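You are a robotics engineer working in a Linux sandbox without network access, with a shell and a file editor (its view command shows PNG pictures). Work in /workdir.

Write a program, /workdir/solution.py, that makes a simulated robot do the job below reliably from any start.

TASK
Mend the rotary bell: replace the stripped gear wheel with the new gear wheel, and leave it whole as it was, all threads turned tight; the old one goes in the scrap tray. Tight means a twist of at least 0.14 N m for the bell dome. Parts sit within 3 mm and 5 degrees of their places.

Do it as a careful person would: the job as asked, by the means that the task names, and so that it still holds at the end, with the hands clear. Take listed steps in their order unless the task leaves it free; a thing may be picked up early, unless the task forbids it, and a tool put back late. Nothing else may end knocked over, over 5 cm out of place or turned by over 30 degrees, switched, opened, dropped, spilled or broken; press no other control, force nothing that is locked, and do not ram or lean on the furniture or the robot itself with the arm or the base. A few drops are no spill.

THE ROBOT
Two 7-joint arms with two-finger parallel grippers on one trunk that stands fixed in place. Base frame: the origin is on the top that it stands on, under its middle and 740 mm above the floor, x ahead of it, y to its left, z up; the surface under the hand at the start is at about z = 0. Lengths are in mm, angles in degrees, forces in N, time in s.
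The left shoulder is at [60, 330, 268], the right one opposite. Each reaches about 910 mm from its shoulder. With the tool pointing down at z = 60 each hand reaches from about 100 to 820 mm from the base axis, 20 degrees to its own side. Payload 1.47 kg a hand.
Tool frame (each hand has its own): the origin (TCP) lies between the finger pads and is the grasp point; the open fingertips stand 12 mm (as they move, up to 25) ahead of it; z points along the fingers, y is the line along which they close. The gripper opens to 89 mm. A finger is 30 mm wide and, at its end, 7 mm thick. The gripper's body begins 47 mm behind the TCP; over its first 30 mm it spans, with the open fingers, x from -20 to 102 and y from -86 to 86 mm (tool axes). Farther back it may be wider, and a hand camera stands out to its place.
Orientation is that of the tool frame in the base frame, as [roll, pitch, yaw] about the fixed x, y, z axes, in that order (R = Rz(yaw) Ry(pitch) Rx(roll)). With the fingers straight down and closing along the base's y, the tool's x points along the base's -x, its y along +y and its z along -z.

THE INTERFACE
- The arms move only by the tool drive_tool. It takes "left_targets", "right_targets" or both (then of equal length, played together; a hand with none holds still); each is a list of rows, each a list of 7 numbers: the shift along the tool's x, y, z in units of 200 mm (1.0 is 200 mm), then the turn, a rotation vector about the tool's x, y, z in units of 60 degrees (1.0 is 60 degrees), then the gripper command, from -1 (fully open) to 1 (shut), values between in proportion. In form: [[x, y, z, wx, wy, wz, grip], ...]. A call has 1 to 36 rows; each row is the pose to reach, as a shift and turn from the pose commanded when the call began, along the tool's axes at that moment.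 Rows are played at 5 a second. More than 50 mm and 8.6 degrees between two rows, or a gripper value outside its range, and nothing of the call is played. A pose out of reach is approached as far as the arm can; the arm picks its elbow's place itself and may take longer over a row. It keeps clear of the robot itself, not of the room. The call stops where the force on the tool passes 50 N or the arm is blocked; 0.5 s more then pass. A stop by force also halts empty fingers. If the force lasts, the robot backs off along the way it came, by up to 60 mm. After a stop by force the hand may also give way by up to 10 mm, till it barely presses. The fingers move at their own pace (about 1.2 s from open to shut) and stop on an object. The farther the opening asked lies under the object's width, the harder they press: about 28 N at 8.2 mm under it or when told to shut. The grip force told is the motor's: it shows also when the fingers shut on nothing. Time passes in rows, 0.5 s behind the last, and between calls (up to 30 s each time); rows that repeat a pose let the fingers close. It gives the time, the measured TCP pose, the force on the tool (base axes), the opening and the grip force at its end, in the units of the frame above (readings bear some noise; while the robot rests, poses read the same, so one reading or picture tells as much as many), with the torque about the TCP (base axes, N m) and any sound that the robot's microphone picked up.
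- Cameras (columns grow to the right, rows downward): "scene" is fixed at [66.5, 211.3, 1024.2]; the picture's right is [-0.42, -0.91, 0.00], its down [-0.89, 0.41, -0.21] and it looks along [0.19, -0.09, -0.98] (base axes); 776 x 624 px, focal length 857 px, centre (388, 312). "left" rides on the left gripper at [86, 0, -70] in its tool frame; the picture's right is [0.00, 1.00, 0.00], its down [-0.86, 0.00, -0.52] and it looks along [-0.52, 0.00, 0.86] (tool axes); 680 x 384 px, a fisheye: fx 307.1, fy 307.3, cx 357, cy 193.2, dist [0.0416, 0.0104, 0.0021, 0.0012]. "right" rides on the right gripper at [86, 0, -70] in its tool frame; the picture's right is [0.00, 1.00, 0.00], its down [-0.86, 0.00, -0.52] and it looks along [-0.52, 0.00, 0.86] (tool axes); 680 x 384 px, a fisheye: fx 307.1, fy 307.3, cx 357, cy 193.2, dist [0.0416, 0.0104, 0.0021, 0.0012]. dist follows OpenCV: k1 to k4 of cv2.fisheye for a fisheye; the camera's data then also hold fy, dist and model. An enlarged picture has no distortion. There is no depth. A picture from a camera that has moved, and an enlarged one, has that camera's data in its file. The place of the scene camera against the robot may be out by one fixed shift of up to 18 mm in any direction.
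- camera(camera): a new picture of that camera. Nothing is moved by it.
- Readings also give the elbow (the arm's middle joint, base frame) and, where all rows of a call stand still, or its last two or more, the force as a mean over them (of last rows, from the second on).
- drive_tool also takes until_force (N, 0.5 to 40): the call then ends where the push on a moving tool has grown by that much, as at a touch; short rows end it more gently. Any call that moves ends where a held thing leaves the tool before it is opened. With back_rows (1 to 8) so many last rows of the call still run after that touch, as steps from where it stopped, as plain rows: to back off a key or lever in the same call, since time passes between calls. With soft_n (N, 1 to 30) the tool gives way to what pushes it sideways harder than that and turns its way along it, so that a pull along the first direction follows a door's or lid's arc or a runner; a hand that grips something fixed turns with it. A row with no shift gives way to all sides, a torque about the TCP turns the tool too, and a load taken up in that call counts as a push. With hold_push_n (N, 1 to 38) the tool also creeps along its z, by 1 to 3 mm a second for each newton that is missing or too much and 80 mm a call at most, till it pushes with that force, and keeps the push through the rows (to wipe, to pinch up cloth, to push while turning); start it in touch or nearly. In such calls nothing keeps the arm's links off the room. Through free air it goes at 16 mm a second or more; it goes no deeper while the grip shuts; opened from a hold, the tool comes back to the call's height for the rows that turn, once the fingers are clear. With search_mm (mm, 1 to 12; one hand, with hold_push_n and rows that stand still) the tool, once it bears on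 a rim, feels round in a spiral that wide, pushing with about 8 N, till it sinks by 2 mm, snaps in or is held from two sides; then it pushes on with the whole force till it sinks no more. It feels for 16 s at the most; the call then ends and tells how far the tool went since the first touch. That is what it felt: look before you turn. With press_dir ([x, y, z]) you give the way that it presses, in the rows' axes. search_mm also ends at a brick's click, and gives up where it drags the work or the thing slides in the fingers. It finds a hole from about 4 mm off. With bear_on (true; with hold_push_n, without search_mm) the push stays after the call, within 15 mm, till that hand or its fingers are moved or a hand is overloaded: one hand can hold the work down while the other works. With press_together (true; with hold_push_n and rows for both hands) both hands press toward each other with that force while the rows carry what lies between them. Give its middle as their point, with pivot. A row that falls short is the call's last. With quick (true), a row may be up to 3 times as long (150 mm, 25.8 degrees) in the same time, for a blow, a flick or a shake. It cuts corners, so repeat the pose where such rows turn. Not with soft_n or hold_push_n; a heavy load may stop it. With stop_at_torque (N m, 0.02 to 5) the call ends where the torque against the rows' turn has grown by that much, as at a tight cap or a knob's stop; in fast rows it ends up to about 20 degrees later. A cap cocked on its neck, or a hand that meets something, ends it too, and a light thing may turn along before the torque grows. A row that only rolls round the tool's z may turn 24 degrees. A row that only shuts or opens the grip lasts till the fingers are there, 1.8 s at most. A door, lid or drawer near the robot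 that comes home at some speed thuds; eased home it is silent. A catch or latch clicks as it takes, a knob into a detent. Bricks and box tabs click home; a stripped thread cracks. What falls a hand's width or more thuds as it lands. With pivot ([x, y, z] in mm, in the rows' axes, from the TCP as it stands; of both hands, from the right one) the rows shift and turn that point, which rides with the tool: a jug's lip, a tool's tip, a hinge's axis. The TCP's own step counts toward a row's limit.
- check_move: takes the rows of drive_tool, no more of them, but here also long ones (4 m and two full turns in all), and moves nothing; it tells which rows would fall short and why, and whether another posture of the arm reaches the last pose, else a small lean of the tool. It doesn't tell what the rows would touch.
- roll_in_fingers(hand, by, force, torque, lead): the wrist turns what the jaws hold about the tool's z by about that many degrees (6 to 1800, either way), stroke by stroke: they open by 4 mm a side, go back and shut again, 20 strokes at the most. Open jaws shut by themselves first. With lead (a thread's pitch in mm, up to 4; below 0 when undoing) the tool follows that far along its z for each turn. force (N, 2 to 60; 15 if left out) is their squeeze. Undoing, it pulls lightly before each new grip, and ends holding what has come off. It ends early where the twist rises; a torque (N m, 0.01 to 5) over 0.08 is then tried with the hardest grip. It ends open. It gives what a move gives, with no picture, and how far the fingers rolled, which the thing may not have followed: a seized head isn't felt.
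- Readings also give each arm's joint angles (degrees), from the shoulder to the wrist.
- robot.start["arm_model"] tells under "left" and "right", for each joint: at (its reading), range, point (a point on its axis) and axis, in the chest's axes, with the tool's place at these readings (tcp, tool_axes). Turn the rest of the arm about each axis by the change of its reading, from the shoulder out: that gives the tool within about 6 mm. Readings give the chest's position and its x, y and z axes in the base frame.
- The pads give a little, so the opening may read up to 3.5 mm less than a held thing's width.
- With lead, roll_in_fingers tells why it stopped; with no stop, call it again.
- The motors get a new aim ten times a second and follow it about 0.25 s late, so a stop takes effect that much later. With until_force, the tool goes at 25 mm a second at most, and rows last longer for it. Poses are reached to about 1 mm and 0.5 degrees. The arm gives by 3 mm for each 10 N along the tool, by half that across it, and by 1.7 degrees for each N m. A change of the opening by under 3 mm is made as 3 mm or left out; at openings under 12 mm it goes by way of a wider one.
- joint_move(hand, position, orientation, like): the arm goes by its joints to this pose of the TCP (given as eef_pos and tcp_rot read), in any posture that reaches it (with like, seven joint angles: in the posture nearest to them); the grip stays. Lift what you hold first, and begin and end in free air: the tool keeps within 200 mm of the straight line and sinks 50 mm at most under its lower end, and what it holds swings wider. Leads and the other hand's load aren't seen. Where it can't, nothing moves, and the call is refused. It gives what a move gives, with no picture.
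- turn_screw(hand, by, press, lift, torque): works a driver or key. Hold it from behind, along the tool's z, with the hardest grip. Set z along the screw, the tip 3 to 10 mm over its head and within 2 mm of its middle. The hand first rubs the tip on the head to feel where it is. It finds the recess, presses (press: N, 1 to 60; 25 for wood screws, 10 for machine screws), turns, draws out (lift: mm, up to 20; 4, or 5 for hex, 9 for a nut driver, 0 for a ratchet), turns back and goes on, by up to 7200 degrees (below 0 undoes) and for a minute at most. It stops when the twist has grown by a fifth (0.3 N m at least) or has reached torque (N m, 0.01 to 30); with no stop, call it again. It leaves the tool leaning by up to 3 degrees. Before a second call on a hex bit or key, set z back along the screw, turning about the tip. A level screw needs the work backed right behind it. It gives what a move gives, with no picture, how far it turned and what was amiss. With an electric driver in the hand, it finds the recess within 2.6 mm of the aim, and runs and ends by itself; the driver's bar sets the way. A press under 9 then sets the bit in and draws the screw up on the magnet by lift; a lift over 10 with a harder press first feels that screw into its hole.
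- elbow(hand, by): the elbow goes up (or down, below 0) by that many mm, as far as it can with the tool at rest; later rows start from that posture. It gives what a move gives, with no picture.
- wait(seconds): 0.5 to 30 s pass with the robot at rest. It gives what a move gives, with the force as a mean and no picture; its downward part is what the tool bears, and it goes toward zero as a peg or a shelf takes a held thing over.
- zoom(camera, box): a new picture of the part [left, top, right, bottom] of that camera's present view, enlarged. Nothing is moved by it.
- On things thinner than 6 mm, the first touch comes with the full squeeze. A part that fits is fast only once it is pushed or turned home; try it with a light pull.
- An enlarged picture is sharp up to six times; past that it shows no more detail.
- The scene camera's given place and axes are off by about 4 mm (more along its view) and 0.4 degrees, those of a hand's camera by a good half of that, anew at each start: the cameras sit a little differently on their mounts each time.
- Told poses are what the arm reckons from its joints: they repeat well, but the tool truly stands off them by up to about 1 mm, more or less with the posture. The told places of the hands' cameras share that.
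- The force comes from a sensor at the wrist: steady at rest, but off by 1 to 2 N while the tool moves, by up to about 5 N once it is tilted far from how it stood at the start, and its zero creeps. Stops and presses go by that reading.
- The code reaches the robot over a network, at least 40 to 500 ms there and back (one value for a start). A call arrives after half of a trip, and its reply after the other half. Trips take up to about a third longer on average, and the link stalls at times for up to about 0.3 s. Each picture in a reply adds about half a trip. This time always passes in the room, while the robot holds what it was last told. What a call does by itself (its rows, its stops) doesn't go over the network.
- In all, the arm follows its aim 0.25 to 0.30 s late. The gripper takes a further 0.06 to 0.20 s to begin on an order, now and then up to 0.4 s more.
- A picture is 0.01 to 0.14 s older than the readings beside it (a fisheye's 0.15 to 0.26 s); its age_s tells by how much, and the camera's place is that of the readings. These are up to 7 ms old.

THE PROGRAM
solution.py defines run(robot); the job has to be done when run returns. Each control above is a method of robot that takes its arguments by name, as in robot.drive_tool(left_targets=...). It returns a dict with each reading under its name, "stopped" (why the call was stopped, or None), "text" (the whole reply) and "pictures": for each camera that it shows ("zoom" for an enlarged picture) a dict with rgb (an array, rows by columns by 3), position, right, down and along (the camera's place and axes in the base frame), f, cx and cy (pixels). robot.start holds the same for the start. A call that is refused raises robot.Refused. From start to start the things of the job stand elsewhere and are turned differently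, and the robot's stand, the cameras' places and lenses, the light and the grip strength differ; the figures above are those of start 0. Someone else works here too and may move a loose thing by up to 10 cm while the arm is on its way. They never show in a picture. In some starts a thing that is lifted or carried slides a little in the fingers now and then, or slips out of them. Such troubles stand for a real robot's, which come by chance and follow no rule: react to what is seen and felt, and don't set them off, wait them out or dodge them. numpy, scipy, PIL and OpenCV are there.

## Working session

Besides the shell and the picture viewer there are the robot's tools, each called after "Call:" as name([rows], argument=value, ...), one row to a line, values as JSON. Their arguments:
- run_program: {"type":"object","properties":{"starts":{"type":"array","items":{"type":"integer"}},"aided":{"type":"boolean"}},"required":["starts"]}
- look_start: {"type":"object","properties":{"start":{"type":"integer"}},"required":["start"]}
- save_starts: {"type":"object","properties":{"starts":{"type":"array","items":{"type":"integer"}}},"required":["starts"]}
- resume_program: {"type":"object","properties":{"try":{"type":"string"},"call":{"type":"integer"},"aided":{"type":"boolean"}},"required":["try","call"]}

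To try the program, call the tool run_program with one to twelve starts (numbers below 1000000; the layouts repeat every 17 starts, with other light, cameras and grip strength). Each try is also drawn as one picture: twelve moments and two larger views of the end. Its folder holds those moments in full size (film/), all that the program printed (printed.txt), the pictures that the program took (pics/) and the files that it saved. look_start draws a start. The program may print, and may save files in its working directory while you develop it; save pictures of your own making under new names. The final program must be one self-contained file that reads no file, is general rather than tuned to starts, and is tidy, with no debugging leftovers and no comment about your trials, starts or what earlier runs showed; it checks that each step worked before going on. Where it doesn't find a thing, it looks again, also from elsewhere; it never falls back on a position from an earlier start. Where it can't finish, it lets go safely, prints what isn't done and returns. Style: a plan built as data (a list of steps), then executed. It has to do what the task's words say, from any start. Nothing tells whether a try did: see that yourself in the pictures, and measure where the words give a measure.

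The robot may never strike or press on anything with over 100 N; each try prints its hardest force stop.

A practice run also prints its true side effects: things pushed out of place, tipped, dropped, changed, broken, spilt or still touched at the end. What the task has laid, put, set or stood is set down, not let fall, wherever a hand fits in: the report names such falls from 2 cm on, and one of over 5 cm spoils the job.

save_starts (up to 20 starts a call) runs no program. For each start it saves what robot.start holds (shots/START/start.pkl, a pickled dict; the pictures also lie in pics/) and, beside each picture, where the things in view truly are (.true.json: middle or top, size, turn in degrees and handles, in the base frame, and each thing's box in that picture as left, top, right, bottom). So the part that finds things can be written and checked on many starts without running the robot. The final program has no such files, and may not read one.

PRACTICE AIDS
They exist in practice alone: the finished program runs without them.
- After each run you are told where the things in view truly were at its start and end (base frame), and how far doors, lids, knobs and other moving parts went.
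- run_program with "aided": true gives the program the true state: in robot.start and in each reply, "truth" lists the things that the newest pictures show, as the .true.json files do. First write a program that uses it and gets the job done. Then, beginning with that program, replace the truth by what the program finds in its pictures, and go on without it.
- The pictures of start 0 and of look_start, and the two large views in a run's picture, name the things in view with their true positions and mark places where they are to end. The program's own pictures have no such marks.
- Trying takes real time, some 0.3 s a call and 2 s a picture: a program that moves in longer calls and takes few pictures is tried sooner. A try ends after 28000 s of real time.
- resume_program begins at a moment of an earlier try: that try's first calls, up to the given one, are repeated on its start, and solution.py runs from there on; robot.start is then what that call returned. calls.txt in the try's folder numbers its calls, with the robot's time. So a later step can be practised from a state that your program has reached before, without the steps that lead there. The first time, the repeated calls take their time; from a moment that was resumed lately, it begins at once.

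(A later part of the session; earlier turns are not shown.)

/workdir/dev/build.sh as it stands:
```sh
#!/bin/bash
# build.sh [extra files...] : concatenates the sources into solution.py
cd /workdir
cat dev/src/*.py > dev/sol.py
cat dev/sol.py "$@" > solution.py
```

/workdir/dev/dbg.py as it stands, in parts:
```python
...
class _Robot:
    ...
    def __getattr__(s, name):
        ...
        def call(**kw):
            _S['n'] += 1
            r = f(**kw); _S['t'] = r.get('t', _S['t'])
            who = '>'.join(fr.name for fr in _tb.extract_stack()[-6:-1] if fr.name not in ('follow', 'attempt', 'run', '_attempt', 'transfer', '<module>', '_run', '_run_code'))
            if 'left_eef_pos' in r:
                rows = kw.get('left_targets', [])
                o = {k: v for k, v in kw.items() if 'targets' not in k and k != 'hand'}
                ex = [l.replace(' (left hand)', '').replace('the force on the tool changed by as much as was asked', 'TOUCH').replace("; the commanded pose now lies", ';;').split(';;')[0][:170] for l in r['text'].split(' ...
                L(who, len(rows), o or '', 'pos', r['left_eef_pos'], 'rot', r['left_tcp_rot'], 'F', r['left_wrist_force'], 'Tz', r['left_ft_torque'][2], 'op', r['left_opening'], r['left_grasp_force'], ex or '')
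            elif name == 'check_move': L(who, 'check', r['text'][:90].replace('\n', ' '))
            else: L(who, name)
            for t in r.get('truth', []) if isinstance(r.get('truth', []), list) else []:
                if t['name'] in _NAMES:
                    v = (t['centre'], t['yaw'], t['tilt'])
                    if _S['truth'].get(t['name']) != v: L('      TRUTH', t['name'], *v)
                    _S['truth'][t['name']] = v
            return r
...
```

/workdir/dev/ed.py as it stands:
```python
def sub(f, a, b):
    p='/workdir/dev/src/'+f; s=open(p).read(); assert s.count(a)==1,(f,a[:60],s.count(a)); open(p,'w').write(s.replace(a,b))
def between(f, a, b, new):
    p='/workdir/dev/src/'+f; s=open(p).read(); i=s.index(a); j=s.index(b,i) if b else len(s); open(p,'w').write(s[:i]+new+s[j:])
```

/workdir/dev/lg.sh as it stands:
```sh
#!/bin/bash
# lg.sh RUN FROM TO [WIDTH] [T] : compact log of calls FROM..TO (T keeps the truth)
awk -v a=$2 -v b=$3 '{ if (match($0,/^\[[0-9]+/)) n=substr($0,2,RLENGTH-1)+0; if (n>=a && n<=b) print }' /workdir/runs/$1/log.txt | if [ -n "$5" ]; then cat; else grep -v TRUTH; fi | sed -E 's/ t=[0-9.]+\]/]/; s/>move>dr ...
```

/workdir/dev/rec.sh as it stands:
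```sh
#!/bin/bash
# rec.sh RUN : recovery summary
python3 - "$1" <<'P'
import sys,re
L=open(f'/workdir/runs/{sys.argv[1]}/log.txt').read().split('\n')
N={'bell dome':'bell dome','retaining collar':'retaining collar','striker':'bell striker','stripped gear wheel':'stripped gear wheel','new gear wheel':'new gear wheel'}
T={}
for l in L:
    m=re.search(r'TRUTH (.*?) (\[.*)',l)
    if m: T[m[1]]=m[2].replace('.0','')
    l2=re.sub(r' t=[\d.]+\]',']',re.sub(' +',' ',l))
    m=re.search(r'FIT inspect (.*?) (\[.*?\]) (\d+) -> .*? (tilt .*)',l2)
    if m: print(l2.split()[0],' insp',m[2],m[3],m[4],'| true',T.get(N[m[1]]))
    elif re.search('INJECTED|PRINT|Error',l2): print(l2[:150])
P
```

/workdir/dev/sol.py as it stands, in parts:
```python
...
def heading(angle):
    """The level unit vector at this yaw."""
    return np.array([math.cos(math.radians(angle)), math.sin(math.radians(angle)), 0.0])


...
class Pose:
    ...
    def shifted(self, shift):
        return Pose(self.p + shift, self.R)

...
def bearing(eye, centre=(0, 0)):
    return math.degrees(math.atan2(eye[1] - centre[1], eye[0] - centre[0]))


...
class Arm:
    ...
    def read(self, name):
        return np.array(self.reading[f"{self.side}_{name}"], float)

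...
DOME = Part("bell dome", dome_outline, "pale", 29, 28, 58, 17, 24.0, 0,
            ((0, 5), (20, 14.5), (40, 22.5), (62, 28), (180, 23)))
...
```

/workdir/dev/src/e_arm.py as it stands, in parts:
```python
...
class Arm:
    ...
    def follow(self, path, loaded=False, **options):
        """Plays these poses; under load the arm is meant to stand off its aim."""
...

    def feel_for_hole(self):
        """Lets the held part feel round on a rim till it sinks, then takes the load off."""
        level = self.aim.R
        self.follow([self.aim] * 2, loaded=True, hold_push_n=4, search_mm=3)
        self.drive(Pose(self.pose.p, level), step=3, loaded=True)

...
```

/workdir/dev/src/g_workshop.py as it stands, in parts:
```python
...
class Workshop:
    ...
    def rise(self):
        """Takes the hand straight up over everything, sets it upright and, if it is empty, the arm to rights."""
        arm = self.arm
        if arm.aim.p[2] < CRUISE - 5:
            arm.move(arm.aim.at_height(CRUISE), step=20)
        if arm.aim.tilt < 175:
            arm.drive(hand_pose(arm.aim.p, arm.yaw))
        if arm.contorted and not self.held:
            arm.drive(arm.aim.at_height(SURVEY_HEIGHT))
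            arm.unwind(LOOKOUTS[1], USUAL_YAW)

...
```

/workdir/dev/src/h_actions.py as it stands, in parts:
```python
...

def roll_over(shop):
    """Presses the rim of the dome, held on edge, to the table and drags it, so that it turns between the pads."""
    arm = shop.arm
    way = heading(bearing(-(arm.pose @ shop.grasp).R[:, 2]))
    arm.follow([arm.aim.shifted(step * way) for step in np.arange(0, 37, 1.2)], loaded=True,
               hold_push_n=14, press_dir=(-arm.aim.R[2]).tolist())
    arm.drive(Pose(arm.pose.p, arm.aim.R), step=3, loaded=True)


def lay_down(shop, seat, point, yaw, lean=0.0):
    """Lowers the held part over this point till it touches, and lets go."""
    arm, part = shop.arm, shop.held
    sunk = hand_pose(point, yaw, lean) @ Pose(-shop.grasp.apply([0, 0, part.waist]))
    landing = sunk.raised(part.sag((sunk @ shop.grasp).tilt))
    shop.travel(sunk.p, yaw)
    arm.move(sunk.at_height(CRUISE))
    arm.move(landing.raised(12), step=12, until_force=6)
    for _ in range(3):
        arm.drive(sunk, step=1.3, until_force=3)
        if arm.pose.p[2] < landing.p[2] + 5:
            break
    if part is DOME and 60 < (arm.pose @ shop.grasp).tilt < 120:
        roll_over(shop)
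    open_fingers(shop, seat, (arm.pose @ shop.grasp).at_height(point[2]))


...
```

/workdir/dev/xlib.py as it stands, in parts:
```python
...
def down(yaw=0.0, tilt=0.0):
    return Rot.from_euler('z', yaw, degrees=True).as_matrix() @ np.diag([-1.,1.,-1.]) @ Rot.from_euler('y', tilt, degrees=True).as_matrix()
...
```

```bash
cd /workdir; ls runs | tail -5; dev/lg.sh 035_start8 0 400 230 T | grep -n -E "roll_over|lay_down|open_fingers|TRUTH bell dome|take_fallen|reach_in" | grep -v check | head -70
```

```text
034_start5
034_start7
034_start8
034_start9
035_start8
5:[1] TRUTH bell dome [240.0, 63.0, 14.0] -142.0 180
30:[24] pick_up>take_fallen>reach_in>grip 1 pos [330.2, 63.0, 141.5] yaw -90.0 F [-0.3, -0.2, -0.2] Tz 0.0 op 70.0 0.1 
31:[25] reach_in>travel>mv 3 pos [317.8, 119.1, 141.5] yaw -90.0 F [-0.2, -0.2, 0.0] Tz 0.0 op 70.0 0.0 
32:[26] take_fallen>reach_in>travel>swing 8 pos [318.2, 119.5, 141.6] yaw 67.2 F [-0.1, 0.0, -0.2] Tz 0.0 op 70.0 0.0 
33:[27] reach_in>travel>mv 5 pos [236.2, 55.1, 141.6] yaw 66.9 F [-0.2, -0.1, -0.3] Tz 0.0 op 70.0 0.1 
34:[28] take_fallen>reach_in>mv 9 pos [237.0, 54.7, 142.6] yaw 67.2 F [-0.1, -0.3, -0.2] Tz -0.04 op 70.0 0.1 
35:[29] take_fallen>reach_in>mv 11 {uf 5} pos [237.0, 55.1, 47.8] yaw 67.1 F [-0.1, 0.1, -0.3] Tz -0.05 op 70.0 0.0 
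36:[30] pick_up>take_fallen>reach_in>drive 8 {uf 4} pos [236.8, 55.1, 38.0] yaw 67.1 F [0.0, -0.3, -0.2] Tz -0.02 op 70.0 0.1 
37:[31] take_fallen>reach_in>centre_on>drive 2 pos [236.8, 55.0, 37.0] yaw 67.1 F [-0.2, 0.1, -0.1] Tz -0.05 op 70.0 0.0 
38:[32] take_fallen>reach_in>centre_on>drive 2 pos [236.5, 55.1, 38.0] yaw 67.1 F [0.0, -0.2, -0.3] Tz -0.02 op 70.0 0.2 
39:[33] take_fallen>reach_in>centre_on>drive 2 pos [236.6, 55.2, 37.2] yaw 66.6 F [0.0, -0.2, -0.4] Tz -0.03 op 70.0 0.0 
40:[34] pick_up>take_fallen>close_fingers>grip 1 pos [236.6, 55.0, 37.2] yaw 66.6 F [0.1, -0.2, -0.2] Tz -0.01 op 57.7 27.3 
41:[35] pick_up>take_fallen>mv 11 pos [236.4, 54.8, 65.0] yaw 66.6 F [-0.2, -0.2, -0.8] Tz -0.05 op 57.7 27.3 
42:[35] TRUTH bell dome [240.0, 63.0, 42.0] -142.0 180
44:[36] TRUTH bell dome [241.0, 63.0, 119.0] -142.0 180
46:[37] TRUTH bell dome [231.0, 40.0, 123.0] -162.0 118
48:[39] lay_down>travel>mv 9 pos [288.3, 289.6, 142.6] yaw 45.1 F [-0.3, 0.1, -0.8] Tz 0.0 op 57.7 27.4 
49:[39] TRUTH bell dome [277.0, 278.0, 124.0] 177.0 119
50:[40] pick_up>lay_down>mv 5 pos [289.5, 290.0, 142.8] yaw 45.0 F [-0.2, 0.0, -0.5] Tz 0.0 op 57.7 27.2 
51:[40] TRUTH bell dome [274.0, 274.0, 133.0] 140.0 92
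52:[41] pick_up>lay_down>mv 9 {uf 6} pos [288.9, 288.9, 48.1] yaw 44.8 F [-0.1, 0.0, -0.5] Tz 0.01 op 57.7 27.2 
53:[41] TRUTH bell dome [273.0, 273.0, 38.0] 139.0 92
54:[42] pick_up>lay_down>drive 31 {uf 3} pos [288.9, 289.0, 38.5] yaw 44.8 F [-0.1, 0.2, 0.3] Tz -0.01 op 57.7 28.0 ['stopped in row 10: TOUCH']
55:[42] TRUTH bell dome [273.0, 273.0, 29.0] 139.0 92
56:[43] pick_up>lay_down>roll_over 31 {'hold_push_n': 14, 'press_dir': [0.4383711467890775, -0.004706053118317927, 0.8987817258527663]} pos [313.5, 313.1, 35.9] yaw 44.9 F [-3.4, -4.3, 13.6] Tz 0.0 op 56.7 25.9 
57:[43] TRUTH bell dome [298.0, 297.0, 29.0] 134.0 89
58:[44] pick_up>lay_down>roll_over>drive 3 pos [313.9, 313.3, 35.7] yaw 45.0 F [-4.9, 0.2, 19.6] Tz -0.06 op 56.7 26.1 
59:[44] TRUTH bell dome [298.0, 297.0, 28.0] 134.0 90
60:[45] pick_up>lay_down>open_fingers>grip 1 pos [313.8, 313.3, 35.7] yaw 45.0 F [-0.3, 0.0, -0.1] Tz 0.0 op 74.5 0.0 
61:[45] TRUTH bell dome [274.0, 273.0, 14.0] -172.0 180
62:[46] lay_down>open_fingers>mv 4 pos [313.2, 313.2, 41.8] yaw 45.0 F [-0.1, 0.0, -0.2] Tz -0.01 op 74.5 0.0 
63:[47] lay_down>open_fingers>mv 3 pos [313.3, 313.5, 47.2] yaw 44.9 F [-0.1, 0.0, -0.1] Tz -0.01 op 74.5 0.2 
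87:[75] pick_up>take_fallen>reach_in>grip 1 pos [364.1, 270.2, 142.2] yaw -89.9 F [0.0, 0.0, -0.2] Tz 0.0 op 70.0 0.0 
88:[76] reach_in>travel>mv 5 pos [317.7, 119.5, 142.2] yaw -89.9 F [0.0, -0.1, -0.2] Tz 0.0 op 70.0 0.1 
89:[77] take_fallen>reach_in>travel>swing 7 pos [317.8, 119.9, 142.7] yaw 47.1 F [0.0, 0.0, -0.1] Tz 0.0 op 70.3 0.0 
90:[78] reach_in>travel>mv 6 pos [268.1, 266.3, 141.5] yaw 46.8 F [-0.1, 0.0, -0.1] Tz 0.0 op 70.3 0.1 
91:[79] take_fallen>reach_in>mv 9 pos [269.0, 265.8, 142.4] yaw 46.8 F [0.1, -0.2, -0.3] Tz 0.01 op 70.0 0.0 
92:[80] take_fallen>reach_in>mv 11 {uf 5} pos [267.7, 266.8, 46.8] yaw 47.1 F [0.0, -0.1, 0.0] Tz -0.02 op 70.0 0.0 
93:[81] pick_up>take_fallen>reach_in>drive 8 {uf 4} pos [268.4, 266.1, 38.0] yaw 46.7 F [0.1, -0.1, -0.2] Tz 0.0 op 70.0 0.1 
94:[82] take_fallen>reach_in>centre_on>drive 2 pos [268.4, 265.9, 37.5] yaw 47.6 F [0.2, -0.2, -0.1] Tz 0.01 op 70.3 0.1 
95:[83] pick_up>take_fallen>close_fingers>grip 1 pos [268.3, 265.9, 37.5] yaw 47.6 F [0.1, -0.1, 0.3] Tz 0.0 op 57.7 27.3 
96:[83] TRUTH bell dome [275.0, 273.0, 14.0] -172.0 180
97:[84] pick_up>take_fallen>mv 11 pos [268.3, 266.1, 65.5] yaw 47.6 F [0.1, 0.0, -0.6] Tz -0.01 op 57.7 26.6 
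98:[84] TRUTH bell dome [274.0, 273.0, 42.0] -172.0 180
100:[85] TRUTH bell dome [274.0, 273.0, 119.0] -172.0 179
102:[86] TRUTH bell dome [258.0, 255.0, 122.0] 167.0 118
104:[88] lay_down>travel>mv 3 pos [289.7, 289.7, 141.9] yaw 44.8 F [0.0, -0.2, -0.7] Tz 0.0 op 57.7 27.3 
105:[88] TRUTH bell dome [278.0, 278.0, 123.0] 164.0 118
106:[89] pick_up>lay_down>mv 5 pos [290.1, 288.8, 142.1] yaw 44.8 F [0.0, -0.1, -0.8] Tz -0.02 op 57.7 27.2 
107:[89] TRUTH bell dome [274.0, 273.0, 132.0] 137.0 92
108:[90] pick_up>lay_down>mv 9 {uf 6} pos [289.6, 289.5, 48.5] yaw 44.7 F [0.2, 0.1, -0.6] Tz -0.02 op 57.7 26.7 
109:[90] TRUTH bell dome [273.0, 274.0, 38.0] 137.0 92
110:[91] pick_up>lay_down>drive 31 {uf 3} pos [289.5, 289.3, 39.1] yaw 45.0 F [0.0, -0.1, 0.4] Tz -0.01 op 57.7 27.4 ['stopped in row 10: TOUCH']
111:[91] TRUTH bell dome [273.0, 273.0, 29.0] 137.0 92
112:[92] pick_up>lay_down>roll_over 31 {'hold_push_n': 14, 'press_dir': [0.43680178836770217, 0.00628004700794238, 0.8995358573666508]} pos [314.4, 313.2, 26.0] yaw 44.6 F [-3.3, -4.4, 13.1] Tz -0.03 op 56.7 24.9 
113:[92] TRUTH bell dome [300.0, 299.0, 29.0] 86.0 39
114:[93] pick_up>lay_down>roll_over>drive 6 pos [314.7, 313.1, 26.1] yaw 44.5 F [-0.2, -0.1, 2.8] Tz -0.01 op 56.7 24.8 ['stopped in row 5: the force on the tool passed its limit at 55 N (the readings are from after the stop); the com
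115:[93] TRUTH bell dome [300.0, 299.0, 29.0] 85.0 39
116:[94] pick_up>lay_down>open_fingers>grip 1 pos [314.4, 313.0, 25.6] yaw 44.5 F [0.1, 0.0, 0.0] Tz -0.02 op 73.8 0.1 
117:[94] TRUTH bell dome [300.0, 299.0, 14.0] 79.0 0
118:[95] lay_down>open_fingers>mv 4 pos [314.3, 313.1, 37.8] yaw 44.5 F [0.0, -0.1, -0.2] Tz -0.01 op 73.8 0.1 
133:[112] pick_up>take_standing>reach_in>grip 1 pos [398.3, 307.2, 142.4] yaw -90.0 F [0.0, -0.1, -0.2] Tz 0.0 op 74.9 0.0 
134:[113] reach_in>travel>mv 7 pos [317.0, 119.7, 142.0] yaw -89.9 F [0.1, 0.0, -0.1] Tz 0.0 op 74.9 0.0 
135:[114] take_standing>reach_in>travel>swing 3 pos [317.7, 120.1, 142.4] yaw -135.4 F [0.1, -0.2, -0.2] Tz 0.0 op 74.9 0.0 
136:[115] reach_in>travel>mv 7 pos [300.6, 298.7, 142.5] yaw -135.1 F [0.0, 0.0, 0.1] Tz 0.0 op 74.9 0.1 
137:[116] take_standing>reach_in>mv 2 pos [300.6, 298.7, 142.4] yaw -135.1 F [-0.1, 0.0, 0.0] Tz 0.0 op 74.9 0.1 
138:[117] take_standing>reach_in>mv 12 {uf 5} pos [301.2, 298.7, 33.6] yaw -134.7 F [0.0, 0.0, -0.3] Tz 0.0 op 74.9 0.0 
139:[118] pick_up>take_standing>reach_in>drive 8 {uf 4} pos [301.4, 298.7, 24.4] yaw -134.7 F [0.0, 0.1, -0.1] Tz 0.0 op 74.9 0.0 
141:[119] TRUTH bell dome [301.0, 298.0, 14.0] 79.0 0
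143:[120] TRUTH bell dome [300.0, 298.0, 52.0] 79.0 0
```

```bash
cd /workdir; python3 - <<'P'
import sys; sys.path.insert(0,'dev')
from ed import *
between('h_actions.py','def roll_over(shop):','def lay_down(','')
sub('h_actions.py','''    if part is DOME and 60 < (arm.pose @ shop.grasp).tilt < 120:
        roll_over(shop)
''','''    held = arm.pose @ shop.grasp
    if part is DOME and 60 < held.tilt < 120:
        arm.drag(30 * heading(bearing(-held.R[:, 2])), 22)
''')
sub('h_actions.py','''    """Lowers the held part over this point till it touches, and lets go."""''','''    """Lowers the held part over this point till it touches, and lets go.

    A dome that comes down on edge is first dragged on its rim, so that it turns over between the pads.
    """''')
sub('e_arm.py','''    def feel_for_hole(self):''','''    def drag(self, shift, push):
        """Moves by this level shift while pushing down."""
        path = [self.aim.shifted(share * shift) for share in np.clip(np.linspace(-0.2, 1, 30), 0, 1)]
        self.follow(path, hold_push_n=push, press_dir=(-self.aim.R[2]).tolist())
        self.aim = self.pose

    def feel_for_hole(self):''')
P
python3 dev/mkstate.py 034_start8 101 'attempt(shop, Step("dome", pick_up, (DOME,)))' > /tmp/x.py; echo TRIES=1 >> /tmp/x.py; dev/build.sh dev/dbg.py /tmp/x.py
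```

```text
(no output)
```

Call:
resume_program(try="034_start8", call=100, aided=true)

```text
start 8: the program ran to its end; ended at 349 s after 71 calls; force stops 0; side effects: bell dome is still touched; picture: runs/036_start8/film.png
truly, at the start (base frame, mm): new gear wheel middle [218.0, 23.0, 6.0], turned 6.0 degrees; bell dome middle [318.0, 120.0, 74.0], turned -90.0 degrees; bell scrap top [261.0, -98.0, 4.0], turned -61.0 degrees; thumb lever middle [296.0, 136.0, 56.0], turned to -0.0 degrees (shut 0.0, open 24.0); bell leaflet middle [576.0, 208.0, 133.0], turned -96.0 degrees; bell parts board middle [388.0, 290.0, 10.0], turned -90.0 degrees; blue plug middle [387.0, -188.0, 6.0], turned 90.0 degrees; scrap tray middle [261.0, -98.0, 13.0], turned -61.0 degrees; blue plug middle [387.0, -252.0, 6.0], turned 90.0 degrees; blue lead middle [288.0, -220.0, 3.0]; black plug middle [387.0, -298.0, 6.0], turned 90.0 degrees; black lead middle [287.0, -330.0, 3.0]; black plug middle [387.0, -362.0, 6.0], turned 90.0 degrees; white plug middle [387.0, -407.0, 6.0], turned 90.0 degrees
truly, at the end (base frame, mm): new gear wheel middle [218.0, 23.0, 6.0], turned 6.0 degrees; bell striker middle [318.0, 120.0, 64.0], turned -90.0 degrees; retaining collar middle [318.0, 120.0, 75.0], turned -90.0 degrees; bell dome middle [301.0, 299.0, 52.0], turned 78.0 degrees; stripped gear wheel middle [318.0, 105.0, 61.0], turned -90.0 degrees; bell scrap top [261.0, -98.0, 4.0], turned -61.0 degrees; bell parts board middle [388.0, 290.0, 10.0], turned -90.0 degrees; thumb lever middle [296.0, 136.0, 56.0], turned to -0.0 degrees (shut 0.0, open 24.0); bell leaflet middle [576.0, 208.0, 133.0], turned -96.0 degrees; pedal ball race middle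 [328.0, 650.0, 23.0], turned -90.0 degrees; white plug middle [387.0, -407.0, 6.0], turned 90.0 degrees; black lead middle [287.0, -330.0, 3.0]; black plug middle [387.0, -362.0, 6.0], turned 90.0 degrees; scrap tray middle [261.0, -98.0, 13.0], turned -61.0 degrees; black plug middle [387.0, -298.0, 6.0], turned 90.0 degrees; pedal parts board middle [293.0, 705.0, 13.0], turned -90.0 degrees
truly, parts that move: thumb lever turns from 0 (shut) to 24 (open) degrees: -0 at the start, -0 to -0 on the way, -0 at the end
calls 71 t 348.5
```

```bash
cd /workdir; dev/lg.sh 036_start8 38 60 260 T | grep -v check | head -30
```

```text
[38] pick_up>lay_down>mv 9 {uf 6} pos [289.6, 289.0, 48.7] yaw 45.1 F [-0.1, 0.1, -0.6] Tz 0.0 op 57.0 26.5 
[38] TRUTH bell dome [274.0, 273.0, 39.0] 138.0 92
[39] pick_up>lay_down>drive 31 {uf 3} pos [289.4, 289.1, 38.4] yaw 45.1 F [-0.1, 0.2, 0.3] Tz -0.02 op 57.0 26.8 ['stopped in row 10: TOUCH']
[39] TRUTH bell dome [274.0, 273.0, 29.0] 138.0 92
[40] pick_up>lay_down>drag 30 {'hold_push_n': 22, 'press_dir': [0.4368017883677022, 0.004710051994881614, 0.8995454480397214]} pos [307.8, 306.9, 26.2] yaw 44.7 F [-9.5, -7.3, 22.7] Tz 0.05 op 56.7 26.1 
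[40] TRUTH bell dome [293.0, 292.0, 32.0] 95.0 57
[41] pick_up>lay_down>open_fingers>grip 1 pos [308.3, 307.1, 26.2] yaw 44.7 F [-0.1, 0.0, -0.1] Tz -0.01 op 73.5 0.0 
[41] TRUTH bell dome [300.0, 299.0, 14.0] 78.0 0
[42] lay_down>open_fingers>mv 5 pos [310.2, 310.1, 33.0] yaw 45.1 F [0.0, 0.0, -0.2] Tz -0.01 op 73.5 0.0 
[43] lay_down>open_fingers>mv 3 pos [308.3, 307.3, 38.4] yaw 44.4 F [-0.1, -0.1, 0.0] Tz -0.02 op 73.5 0.1 
[44] pick_up>rise>mv 7 pos [307.7, 306.5, 142.2] yaw 44.7 F [-0.1, 0.1, -0.2] Tz 0.0 op 73.5 0.1 
[45] pick_up>rise>drive 5 pos [308.0, 307.0, 142.2] yaw 44.7 F [-0.3, 0.0, -0.2] Tz 0.0 op 73.5 0.1 
[46] pick_up>grip 1 pos [308.0, 307.0, 142.1] yaw 44.7 F [-0.1, 0.1, -0.2] Tz 0.0 op 73.5 0.0 
[47] pick_up>locate>search>grip 1 pos [308.0, 307.0, 142.1] yaw 44.7 F [-0.1, 0.0, -0.1] Tz 0.0 op 59.5 0.1 
[49] inspect>travel>mv 6 pos [318.0, 118.8, 141.6] yaw 44.7 F [0.0, 0.1, -0.2] Tz 0.01 op 59.5 0.1 
[50] search>inspect>travel>swing 7 pos [318.5, 119.7, 141.7] yaw -90.2 F [-0.1, 0.0, -0.1] Tz 0.0 op 59.5 0.0 
[51] inspect>travel>mv 8 pos [301.0, 351.3, 142.3] yaw -90.0 F [0.1, 0.0, -0.2] Tz -0.01 op 59.5 0.1 
[54] inspect>travel>mv 5 pos [211.9, 301.1, 141.6] yaw -90.0 F [0.0, -0.3, 0.0] Tz 0.0 op 59.5 0.1 
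[57] inspect>travel>mv 7 pos [392.4, 301.2, 141.1] yaw -90.0 F [-0.1, 0.1, 0.0] Tz 0.01 op 59.5 0.0 
[58] FIT inspect bell dome [302. 301. 0.] 14 -> [300.51 298.89 -0.09] yaw -0.3 tilt 2.5 mid [301. 299.3 13.9] like 0.74 score 0.58 7s
[60] pick_up>take_standing>reach_in>grip 1 pos [392.4, 301.4, 142.4] yaw -90.0 F [0.1, 0.1, -0.1] Tz 0.0 op 74.9 0.1 
```

```bash
cd /workdir; sed -i 's/arm.drag(30 \* heading(bearing(-held.R\[:, 2\])), 22)/arm.drag(36 * heading(bearing(-held.R[:, 2])), 18)/' dev/src/h_actions.py; dev/rec.sh 034_start5 | tail -30; dev/lg.sh 034_start5 585 594 260 | grep -v check
```

```text
[79] INJECTED bell dome
[80] PRINT unscrew the dome and set it aside: the part slipped out of the fingers
[94]  insp [281. 400. 0.] 14 tilt 63.0 mid [272. 385.9 32.2] like 0.07 score 0.09 9s | true [278, 357, 14] -145 0
[106]  insp [278. 358. 0.] 12 tilt 0.6 mid [277.9 356.6 14.7] like 0.64 score 0.49 7s | true [278, 357, 14] -145 0
[218] INJECTED stripped gear wheel
[219] PRINT put the stripped gear wheel in the scrap tray: the part slipped out of the fingers
[233]  insp [267. 56. 55.] 14 tilt 0.8 mid [268.1 54.9 61.1] like 0.55 score 0.41 39s | true [268, 56, 61] -83 0
[269] INJECTED new gear wheel
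[270] PRINT fit the new gear wheel: the part slipped out of the fingers
[284]  insp [340. -18. 0.] 14 tilt 0.4 mid [340.7 -20.1 6.3] like 0.83 score 0.67 12s | true [341, -19, 6] 93 0
[291] PRINT fit the new gear wheel: the fingers did not close on the new gear wheel
[304]  insp [341. -20. 0.] 14 tilt 131.1 mid [322.1 -26.6 29.8] like 0.00 score 0.09 11s | true [369, 59, 6] 93 0
[315]  insp [370. 58. 0.] 12 tilt 0.4 mid [368.6 57.9 5.7] like 1.04 score 0.88 13s | true [369, 59, 6] 93 0
[359] INJECTED striker
[360] PRINT put the striker back: the part slipped out of the fingers
[374]  insp [339. 283. 10.] 14 tilt 94.3 mid [347.2 311.3 3.9] like 0.00 score 0.19 8s | true [411, 298, 7] -40 73
[385]  insp [408. 294. 0.] 12 tilt 72.5 mid [411.1 297.3 6.3] like 0.68 score 0.59 7s | true [411, 298, 7] -40 73
[419]  insp [472. 341. 0.] 14 tilt 73.1 mid [465.5 333.2 7.5] like 0.68 score 0.55 12s | true [466, 334, 7] -88 73
[458]  insp [459. 339. 0.] 14 tilt 76.2 mid [471. 321.2 11.8] like 0.00 score 0.19 13s | true [488, 322, 9] 54 180
[469]  insp [484. 318. 0.] 12 tilt 178.8 mid [487.9 321.1 9.2] like 0.72 score 0.57 12s | true [488, 322, 9] 54 180
[507]  insp [439. 399. 0.] 14 tilt 179.4 mid [439.1 398.4 8.6] like 0.78 score 0.63 13s | true [439, 399, 9] 134 180
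[546]  insp [449. 410. 0.] 14 tilt 179.1 mid [436.6 396.9 8.8] like 0.72 score 0.57 9s | true [436, 397, 9] 136 180
[592] PRINT put the striker back: the wrist did not turn
[633]  insp [340. -73. 0.] 14 tilt 177.3 mid [340.8 -53.5 9.2] like 0.65 score 0.50 10s | true [341, -52, 9] 1 180
[667]  insp [460. 340. 0.] 14 tilt 178.9 mid [459.4 339.7 8.9] like 0.80 score 0.66 12s | true [459, 340, 9] 88 180
[701]  insp [474. 341. 0.] 14 tilt 179.2 mid [455.2 339.4 8.5] like 0.76 score 0.61 14s | true [455, 340, 9] 90 180
[737]  insp [460. 340. 0.] 14 tilt 179.1 mid [460.2 338.9 8.9] like 0.72 score 0.58 14s | true [460, 340, 9] 90 180
[773]  insp [461. 339. 0.] 14 tilt 178.9 mid [460.1 338.2 8.7] like 0.79 score 0.65 14s | true [460, 339, 9] 90 180
[798] PRINT put the striker back: the striker does not stand up
[800] PRINT Not done: put the striker back; put the collar back; snap the collar home; start the dome on its thread; turn the dome tight; take the han
[587] travel>mv>_follow2 10 pos [267.6, 69.7, 142.6] yaw 45.4 F [0.1, 0.1, 1.2] Tz -0.03 op 8.5 27.6 
[588] lay_down>travel>swing>_follow2 9 pos [267.6, 69.8, 142.4] yaw -118.5 F [0.3, -0.1, 1.2] Tz -0.04 op 8.5 28.3 ['left hand out of reach, approached as far as the arm can: row 9 (row 9: joint 6, 7 at its end (1 is at the shoulder); short by 1.0 mm and 6.0 d
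[589] lay_down>travel>swing>_follow2 1 pos [266.4, 70.4, 142.0] yaw -119.1 F [0.4, -0.2, 1.2] Tz -0.03 op 8.5 27.9 ['left hand out of reach, approached as far as the arm can: row 1 (row 1: joint 6, 7 at its end (1 is at the shoulder); short by 1.0 mm and 14.0 
[590] lay_down>travel>swing>_follow2 1 pos [265.5, 70.2, 142.2] yaw -119.1 F [0.4, -0.2, 1.4] Tz -0.04 op 8.5 28.0 ['left hand out of reach, approached as far as the arm can: row 1 (row 1: joint 6, 7 at its end (1 is at the shoulder); short by 1.0 mm and 9.0 d
[591] lay_down>travel>swing>_follow2 1 pos [264.7, 69.9, 141.9] yaw -119.6 F [0.2, 0.0, 1.1] Tz -0.03 op 8.5 28.3 ['left hand out of reach, approached as far as the arm can: row 1 (row 1: joint 6, 7 at its end (1 is at the shoulder); short by 1.0 mm and 9.0 de
[592] lay_down>travel>swing>_follow2 1 pos [263.3, 69.6, 140.7] yaw -119.6 F [0.2, -0.3, 1.2] Tz -0.03 op 8.5 27.9 ['left hand out of reach, approached as far as the arm can: row 1 (row 1: joint 6, 7 at its end (1 is at the shoulder); short by 1.0 mm and 9.0 d
[592] PRINT put the striker back: the wrist did not turn
[593] let_go>grip>_follow2 1 pos [263.3, 69.5, 140.8] yaw -119.6 F [0.1, -0.1, 1.3] Tz -0.03 op 8.5 28.3 
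[594] let_go>drive>_follow2 13 {uf 8} pos [261.4, 70.0, 160.0] yaw -119.6 F [0.1, 0.0, 1.3] Tz -0.03 op 8.5 28.2 ['left hand out of reach, approached as far as the arm can: row 8 (row 8: joint 6, 7 at its end (1 is at the shoulder); short by 4.0 mm and 0.0 deg
```

```bash
cd /workdir; dev/lg.sh 034_start5 555 615 200 T | grep -v check | cut -c1-200
```

```text
[555] reach_in>centre_on>drive>_follow2 2 pos [427.6, 387.6, 33.8] yaw 45.3 F [-0.1, -0.3, 1.1] Tz -0.02 op 24.4 0.1 
[556] reach_in>centre_on>drive>_follow2 2 pos [428.5, 387.8, 33.3] yaw 45.4 F [0.0, -0.4, 1.1] Tz -0.01 op 24.4 0.0 
[557] reach_in>centre_on>drive>_follow2 2 pos [426.8, 388.5, 33.3] yaw 45.3 F [0.1, -0.4, 1.2] Tz 0.01 op 24.4 0.1 
[558] take_fallen>close_fingers>grip>_follow2 1 pos [426.8, 388.4, 33.3] yaw 45.4 F [-0.1, -0.4, 1.3] Tz -0.01 op 8.5 27.7 
[558] TRUTH bell striker [436.0, 398.0, 9.0] 136.0 180
[559] take_fallen>mv>_follow2 11 pos [427.1, 387.9, 61.6] yaw 45.3 F [0.1, -0.2, 1.1] Tz 0.0 op 8.5 27.5 
[559] TRUTH bell striker [436.0, 397.0, 37.0] 136.0 180
[560] rise>mv>_follow2 6 pos [427.5, 387.6, 141.8] yaw 45.4 F [0.0, -0.5, 1.1] Tz 0.0 op 8.5 27.5 
[560] TRUTH bell striker [437.0, 397.0, 118.0] 136.0 180
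[561] pick_up>rise>drive>_follow2 9 pos [427.6, 387.7, 142.3] yaw 45.4 F [0.0, 0.0, 1.2] Tz -0.04 op 8.5 27.9 
[561] TRUTH bell striker [417.0, 377.0, 119.0] 136.0 118
[587] travel>mv>_follow2 10 pos [267.6, 69.7, 142.6] yaw 45.4 F [0.1, 0.1, 1.2] Tz -0.03 op 8.5 27.6 
[587] TRUTH bell striker [257.0, 59.0, 120.0] 136.0 118
[588] lay_down>travel>swing>_follow2 9 pos [267.6, 69.8, 142.4] yaw -118.5 F [0.3, -0.1, 1.2] Tz -0.04 op 8.5 28.3 ['left hand out of reach, approached as far as the arm can: row 9 (row 9: joint 6, 7 
[588] TRUTH bell striker [275.0, 83.0, 119.0] -28.0 118
[589] lay_down>travel>swing>_follow2 1 pos [266.4, 70.4, 142.0] yaw -119.1 F [0.4, -0.2, 1.2] Tz -0.03 op 8.5 27.9 ['left hand out of reach, approached as far as the arm can: row 1 (row 1: joint 6, 7 
[589] TRUTH bell striker [274.0, 83.0, 119.0] -29.0 118
[590] lay_down>travel>swing>_follow2 1 pos [265.5, 70.2, 142.2] yaw -119.1 F [0.4, -0.2, 1.4] Tz -0.04 op 8.5 28.0 ['left hand out of reach, approached as far as the arm can: row 1 (row 1: joint 6, 7 
[590] TRUTH bell striker [273.0, 83.0, 119.0] -29.0 118
[591] lay_down>travel>swing>_follow2 1 pos [264.7, 69.9, 141.9] yaw -119.6 F [0.2, 0.0, 1.1] Tz -0.03 op 8.5 28.3 ['left hand out of reach, approached as far as the arm can: row 1 (row 1: joint 6, 7 a
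[591] TRUTH bell striker [272.0, 83.0, 119.0] -29.0 118
[592] lay_down>travel>swing>_follow2 1 pos [263.3, 69.6, 140.7] yaw -119.6 F [0.2, -0.3, 1.2] Tz -0.03 op 8.5 27.9 ['left hand out of reach, approached as far as the arm can: row 1 (row 1: joint 6, 7 
[592] TRUTH bell striker [271.0, 83.0, 118.0] -29.0 118
[592] PRINT put the striker back: the wrist did not turn
[593] let_go>grip>_follow2 1 pos [263.3, 69.5, 140.8] yaw -119.6 F [0.1, -0.1, 1.3] Tz -0.03 op 8.5 28.3 
[594] let_go>drive>_follow2 13 {uf 8} pos [261.4, 70.0, 160.0] yaw -119.6 F [0.1, 0.0, 1.3] Tz -0.03 op 8.5 28.2 ['left hand out of reach, approached as far as the arm can: row 8 (row 8: joint 6, 7 at
[594] TRUTH bell striker [269.0, 83.0, 137.0] -29.0 118
[614] travel>mv>_follow2 7 pos [341.9, -78.9, 142.5] yaw -89.5 F [0.1, 0.0, 1.2] Tz -0.04 op 8.5 28.2 
[614] TRUTH bell striker [342.0, -64.0, 119.0] 1.0 118
[615] lay_down>mv>_follow2 2 pos [341.7, -78.8, 142.3] yaw -89.5 F [0.0, 0.1, 1.1] Tz -0.03 op 8.5 27.3 
```

```bash
cd /workdir; python3 - <<'P'
import sys; sys.path.insert(0,'dev')
from ed import *
sub('g_workshop.py','if arm.contorted and not self.held:','if arm.contorted:')
sub('g_workshop.py','"""Takes the hand straight up over everything, sets it upright and, if it is empty, the arm to rights."""','"""Takes the hand straight up over everything, and sets it upright and the arm to rights."""')
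s=open('dev/dbg.py').read()
s=s.replace("r['left_grasp_force'], ex or '')","r['left_grasp_force'], ex or '', 'J', [round(a) for a in r['left_joint angles']])")
open('dev/dbg.py','w').write(s)
P
python3 dev/mkstate.py 034_start5 667 'attempt(shop, Step("striker", pick_up, (STRIKER,)))' > /tmp/x.py; echo TRIES=1 >> /tmp/x.py; dev/build.sh dev/dbg.py /tmp/x.py; cat /tmp/x.py; sed -n 655,662p runs/034_start5/calls.txt | cut -c1-150
```

```text
def _run(robot):
    shop = _S['shop'] = Workshop(robot); arm = shop.arm
    arm.posture = np.array([-54.7, -35.1, 41.2, 128.1, 22.6, 80.4])
    shop.correction = Pose([-0.03, 0.54, 2.16], turn(*[0.27, -0.05, -0.01])); shop.bell = upright([268.22, 70.0, 0.0], -90)
    for _, view in zip(range(5), shop.stations()): shop.note_surface(view)
    shop.homes = {THREAD: upright([0, 0, 60]), POST_GROOVE: upright([0, 0, 71]), POST_FOOT: upright([0, 0, 55]), PIN: upright([14.5, 0, 54.8])}
    shop.places[NEW_GEAR] = upright(np.array([268.0, 55.0, 61.0]) - [0, 0, NEW_GEAR.height / 2], 90.0); shop.seats[NEW_GEAR] = ASTRAY; shop.free |= map_range(np.array([268.0, 55.0, 61.0])) < NEW_GEAR.radius + 25 if 61.0 < 15 else False
    shop.places[DOME] = upright(np.array([280.0, 400.0, 14.0]) - [0, 0, DOME.height / 2], -145.0); shop.seats[DOME] = ASTRAY; shop.free |= map_range(np.array([280.0, 400.0, 14.0])) < DOME.radius + 25 if 14.0 < 15 else False
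    shop.places[STRIKER] = upright(np.array([459.0, 340.0, 9.0]) - [0, 0, STRIKER.height / 2], 88.0); shop.seats[STRIKER] = ASTRAY; shop.free |= map_range(np.array([459.0, 340.0, 9.0])) < STRIKER.radius + 25 if 9.0 < 15 else False
    shop.places[COLLAR] = upright(np.array([339.0, 229.0, 14.0]) - [0, 0, COLLAR.height / 2], -91.0); shop.seats[COLLAR] = ASTRAY; shop.free |= map_range(np.array([339.0, 229.0, 14.0])) < COLLAR.radius + 25 if 14.0 < 15 else False
    shop.places[OLD_GEAR] = upright(np.array([214.0, -97.0, 10.0]) - [0, 0, OLD_GEAR.height / 2], -98.0); shop.seats[OLD_GEAR] = ASTRAY; shop.free |= map_range(np.array([214.0, -97.0, 10.0])) < OLD_GEAR.radius + 25 if 10.0 < 15 else False
    attempt(shop, Step("striker", pick_up, (STRIKER,)))
TRIES=1
655 1194.3 s drive_tool
656 1195.9 s drive_tool
657 1196.4 s check_move
658 1199.2 s drive_tool
659 1201.0 s drive_tool
660 1204.2 s drive_tool
661 1204.4 s zoom
662 1204.9 s check_move
```

Call:
resume_program(try="034_start5", call=660, aided=true)

```text
start 5: the program ran to its end; ended at 1612 s after 207 calls; force stops 0; side effects: none; picture: runs/037_start5/film.png
truly, at the start (base frame, mm): new gear wheel middle [340.0, -18.0, 6.0], turned 114.0 degrees; bell dome middle [268.0, 70.0, 74.0], turned -90.0 degrees; bell scrap top [213.0, -90.0, 4.0], turned 144.0 degrees; blue plug middle [337.0, -238.0, 6.0], turned 90.0 degrees; bell leaflet middle [546.0, 29.0, 133.0], turned -93.0 degrees; scrap tray middle [213.0, -90.0, 13.0], turned 144.0 degrees; blue plug middle [337.0, -302.0, 6.0], turned 90.0 degrees; bell parts board middle [338.0, 240.0, 10.0], turned -90.0 degrees; blue lead middle [238.0, -270.0, 3.0]; thumb lever middle [246.0, 86.0, 56.0], turned to -0.0 degrees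 (shut 0.0, open 24.0); black plug middle [337.0, -348.0, 6.0], turned 90.0 degrees; black plug middle [337.0, -412.0, 6.0], turned 90.0 degrees; black lead middle [238.0, -380.0, 3.0]; white plug middle [337.0, -457.0, 6.0], turned 90.0 degrees
truly, at the end (base frame, mm): new gear wheel middle [268.0, 55.0, 61.0], turned 90.0 degrees; bell striker middle [453.0, 340.0, 9.0], turned -87.0 degrees; retaining collar middle [339.0, 229.0, 14.0], turned -91.0 degrees; bell dome middle [280.0, 400.0, 14.0], turned -145.0 degrees; stripped gear wheel middle [214.0, -97.0, 10.0], turned -98.0 degrees; bell scrap top [213.0, -90.0, 4.0], turned 144.0 degrees; bell parts board middle [339.0, 239.0, 10.0], turned -90.0 degrees; bell leaflet middle [550.0, 29.0, 133.0], turned -94.0 degrees; thumb lever middle [246.0, 86.0, 56.0], turned to -0.0 degrees (shut 0.0, open 24.0); pedal ball race middle [278.0, 600.0, 23.0], turned -90.0 degrees; white plug middle [337.0, -457.0, 6.0], turned 90.0 degrees; black plug middle [337.0, -412.0, 6.0], turned 90.0 degrees; black lead middle [238.0, -380.0, 3.0]; black plug middle [337.0, -348.0, 6.0], turned 90.0 degrees; pedal reflector middle [278.0, 670.0, 40.0], turned -90.0 degrees; blue plug middle [337.0, -302.0, 6.0], turned 90.0 degrees
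truly, parts that move: thumb lever turns from 0 (shut) to 24 (open) degrees: -0 at the start, -0 to -0 on the way, -0 at the end
[204] striker: the hand did not get to [442. 339.  35.]: out of reach
calls 207 t 1611.6
```

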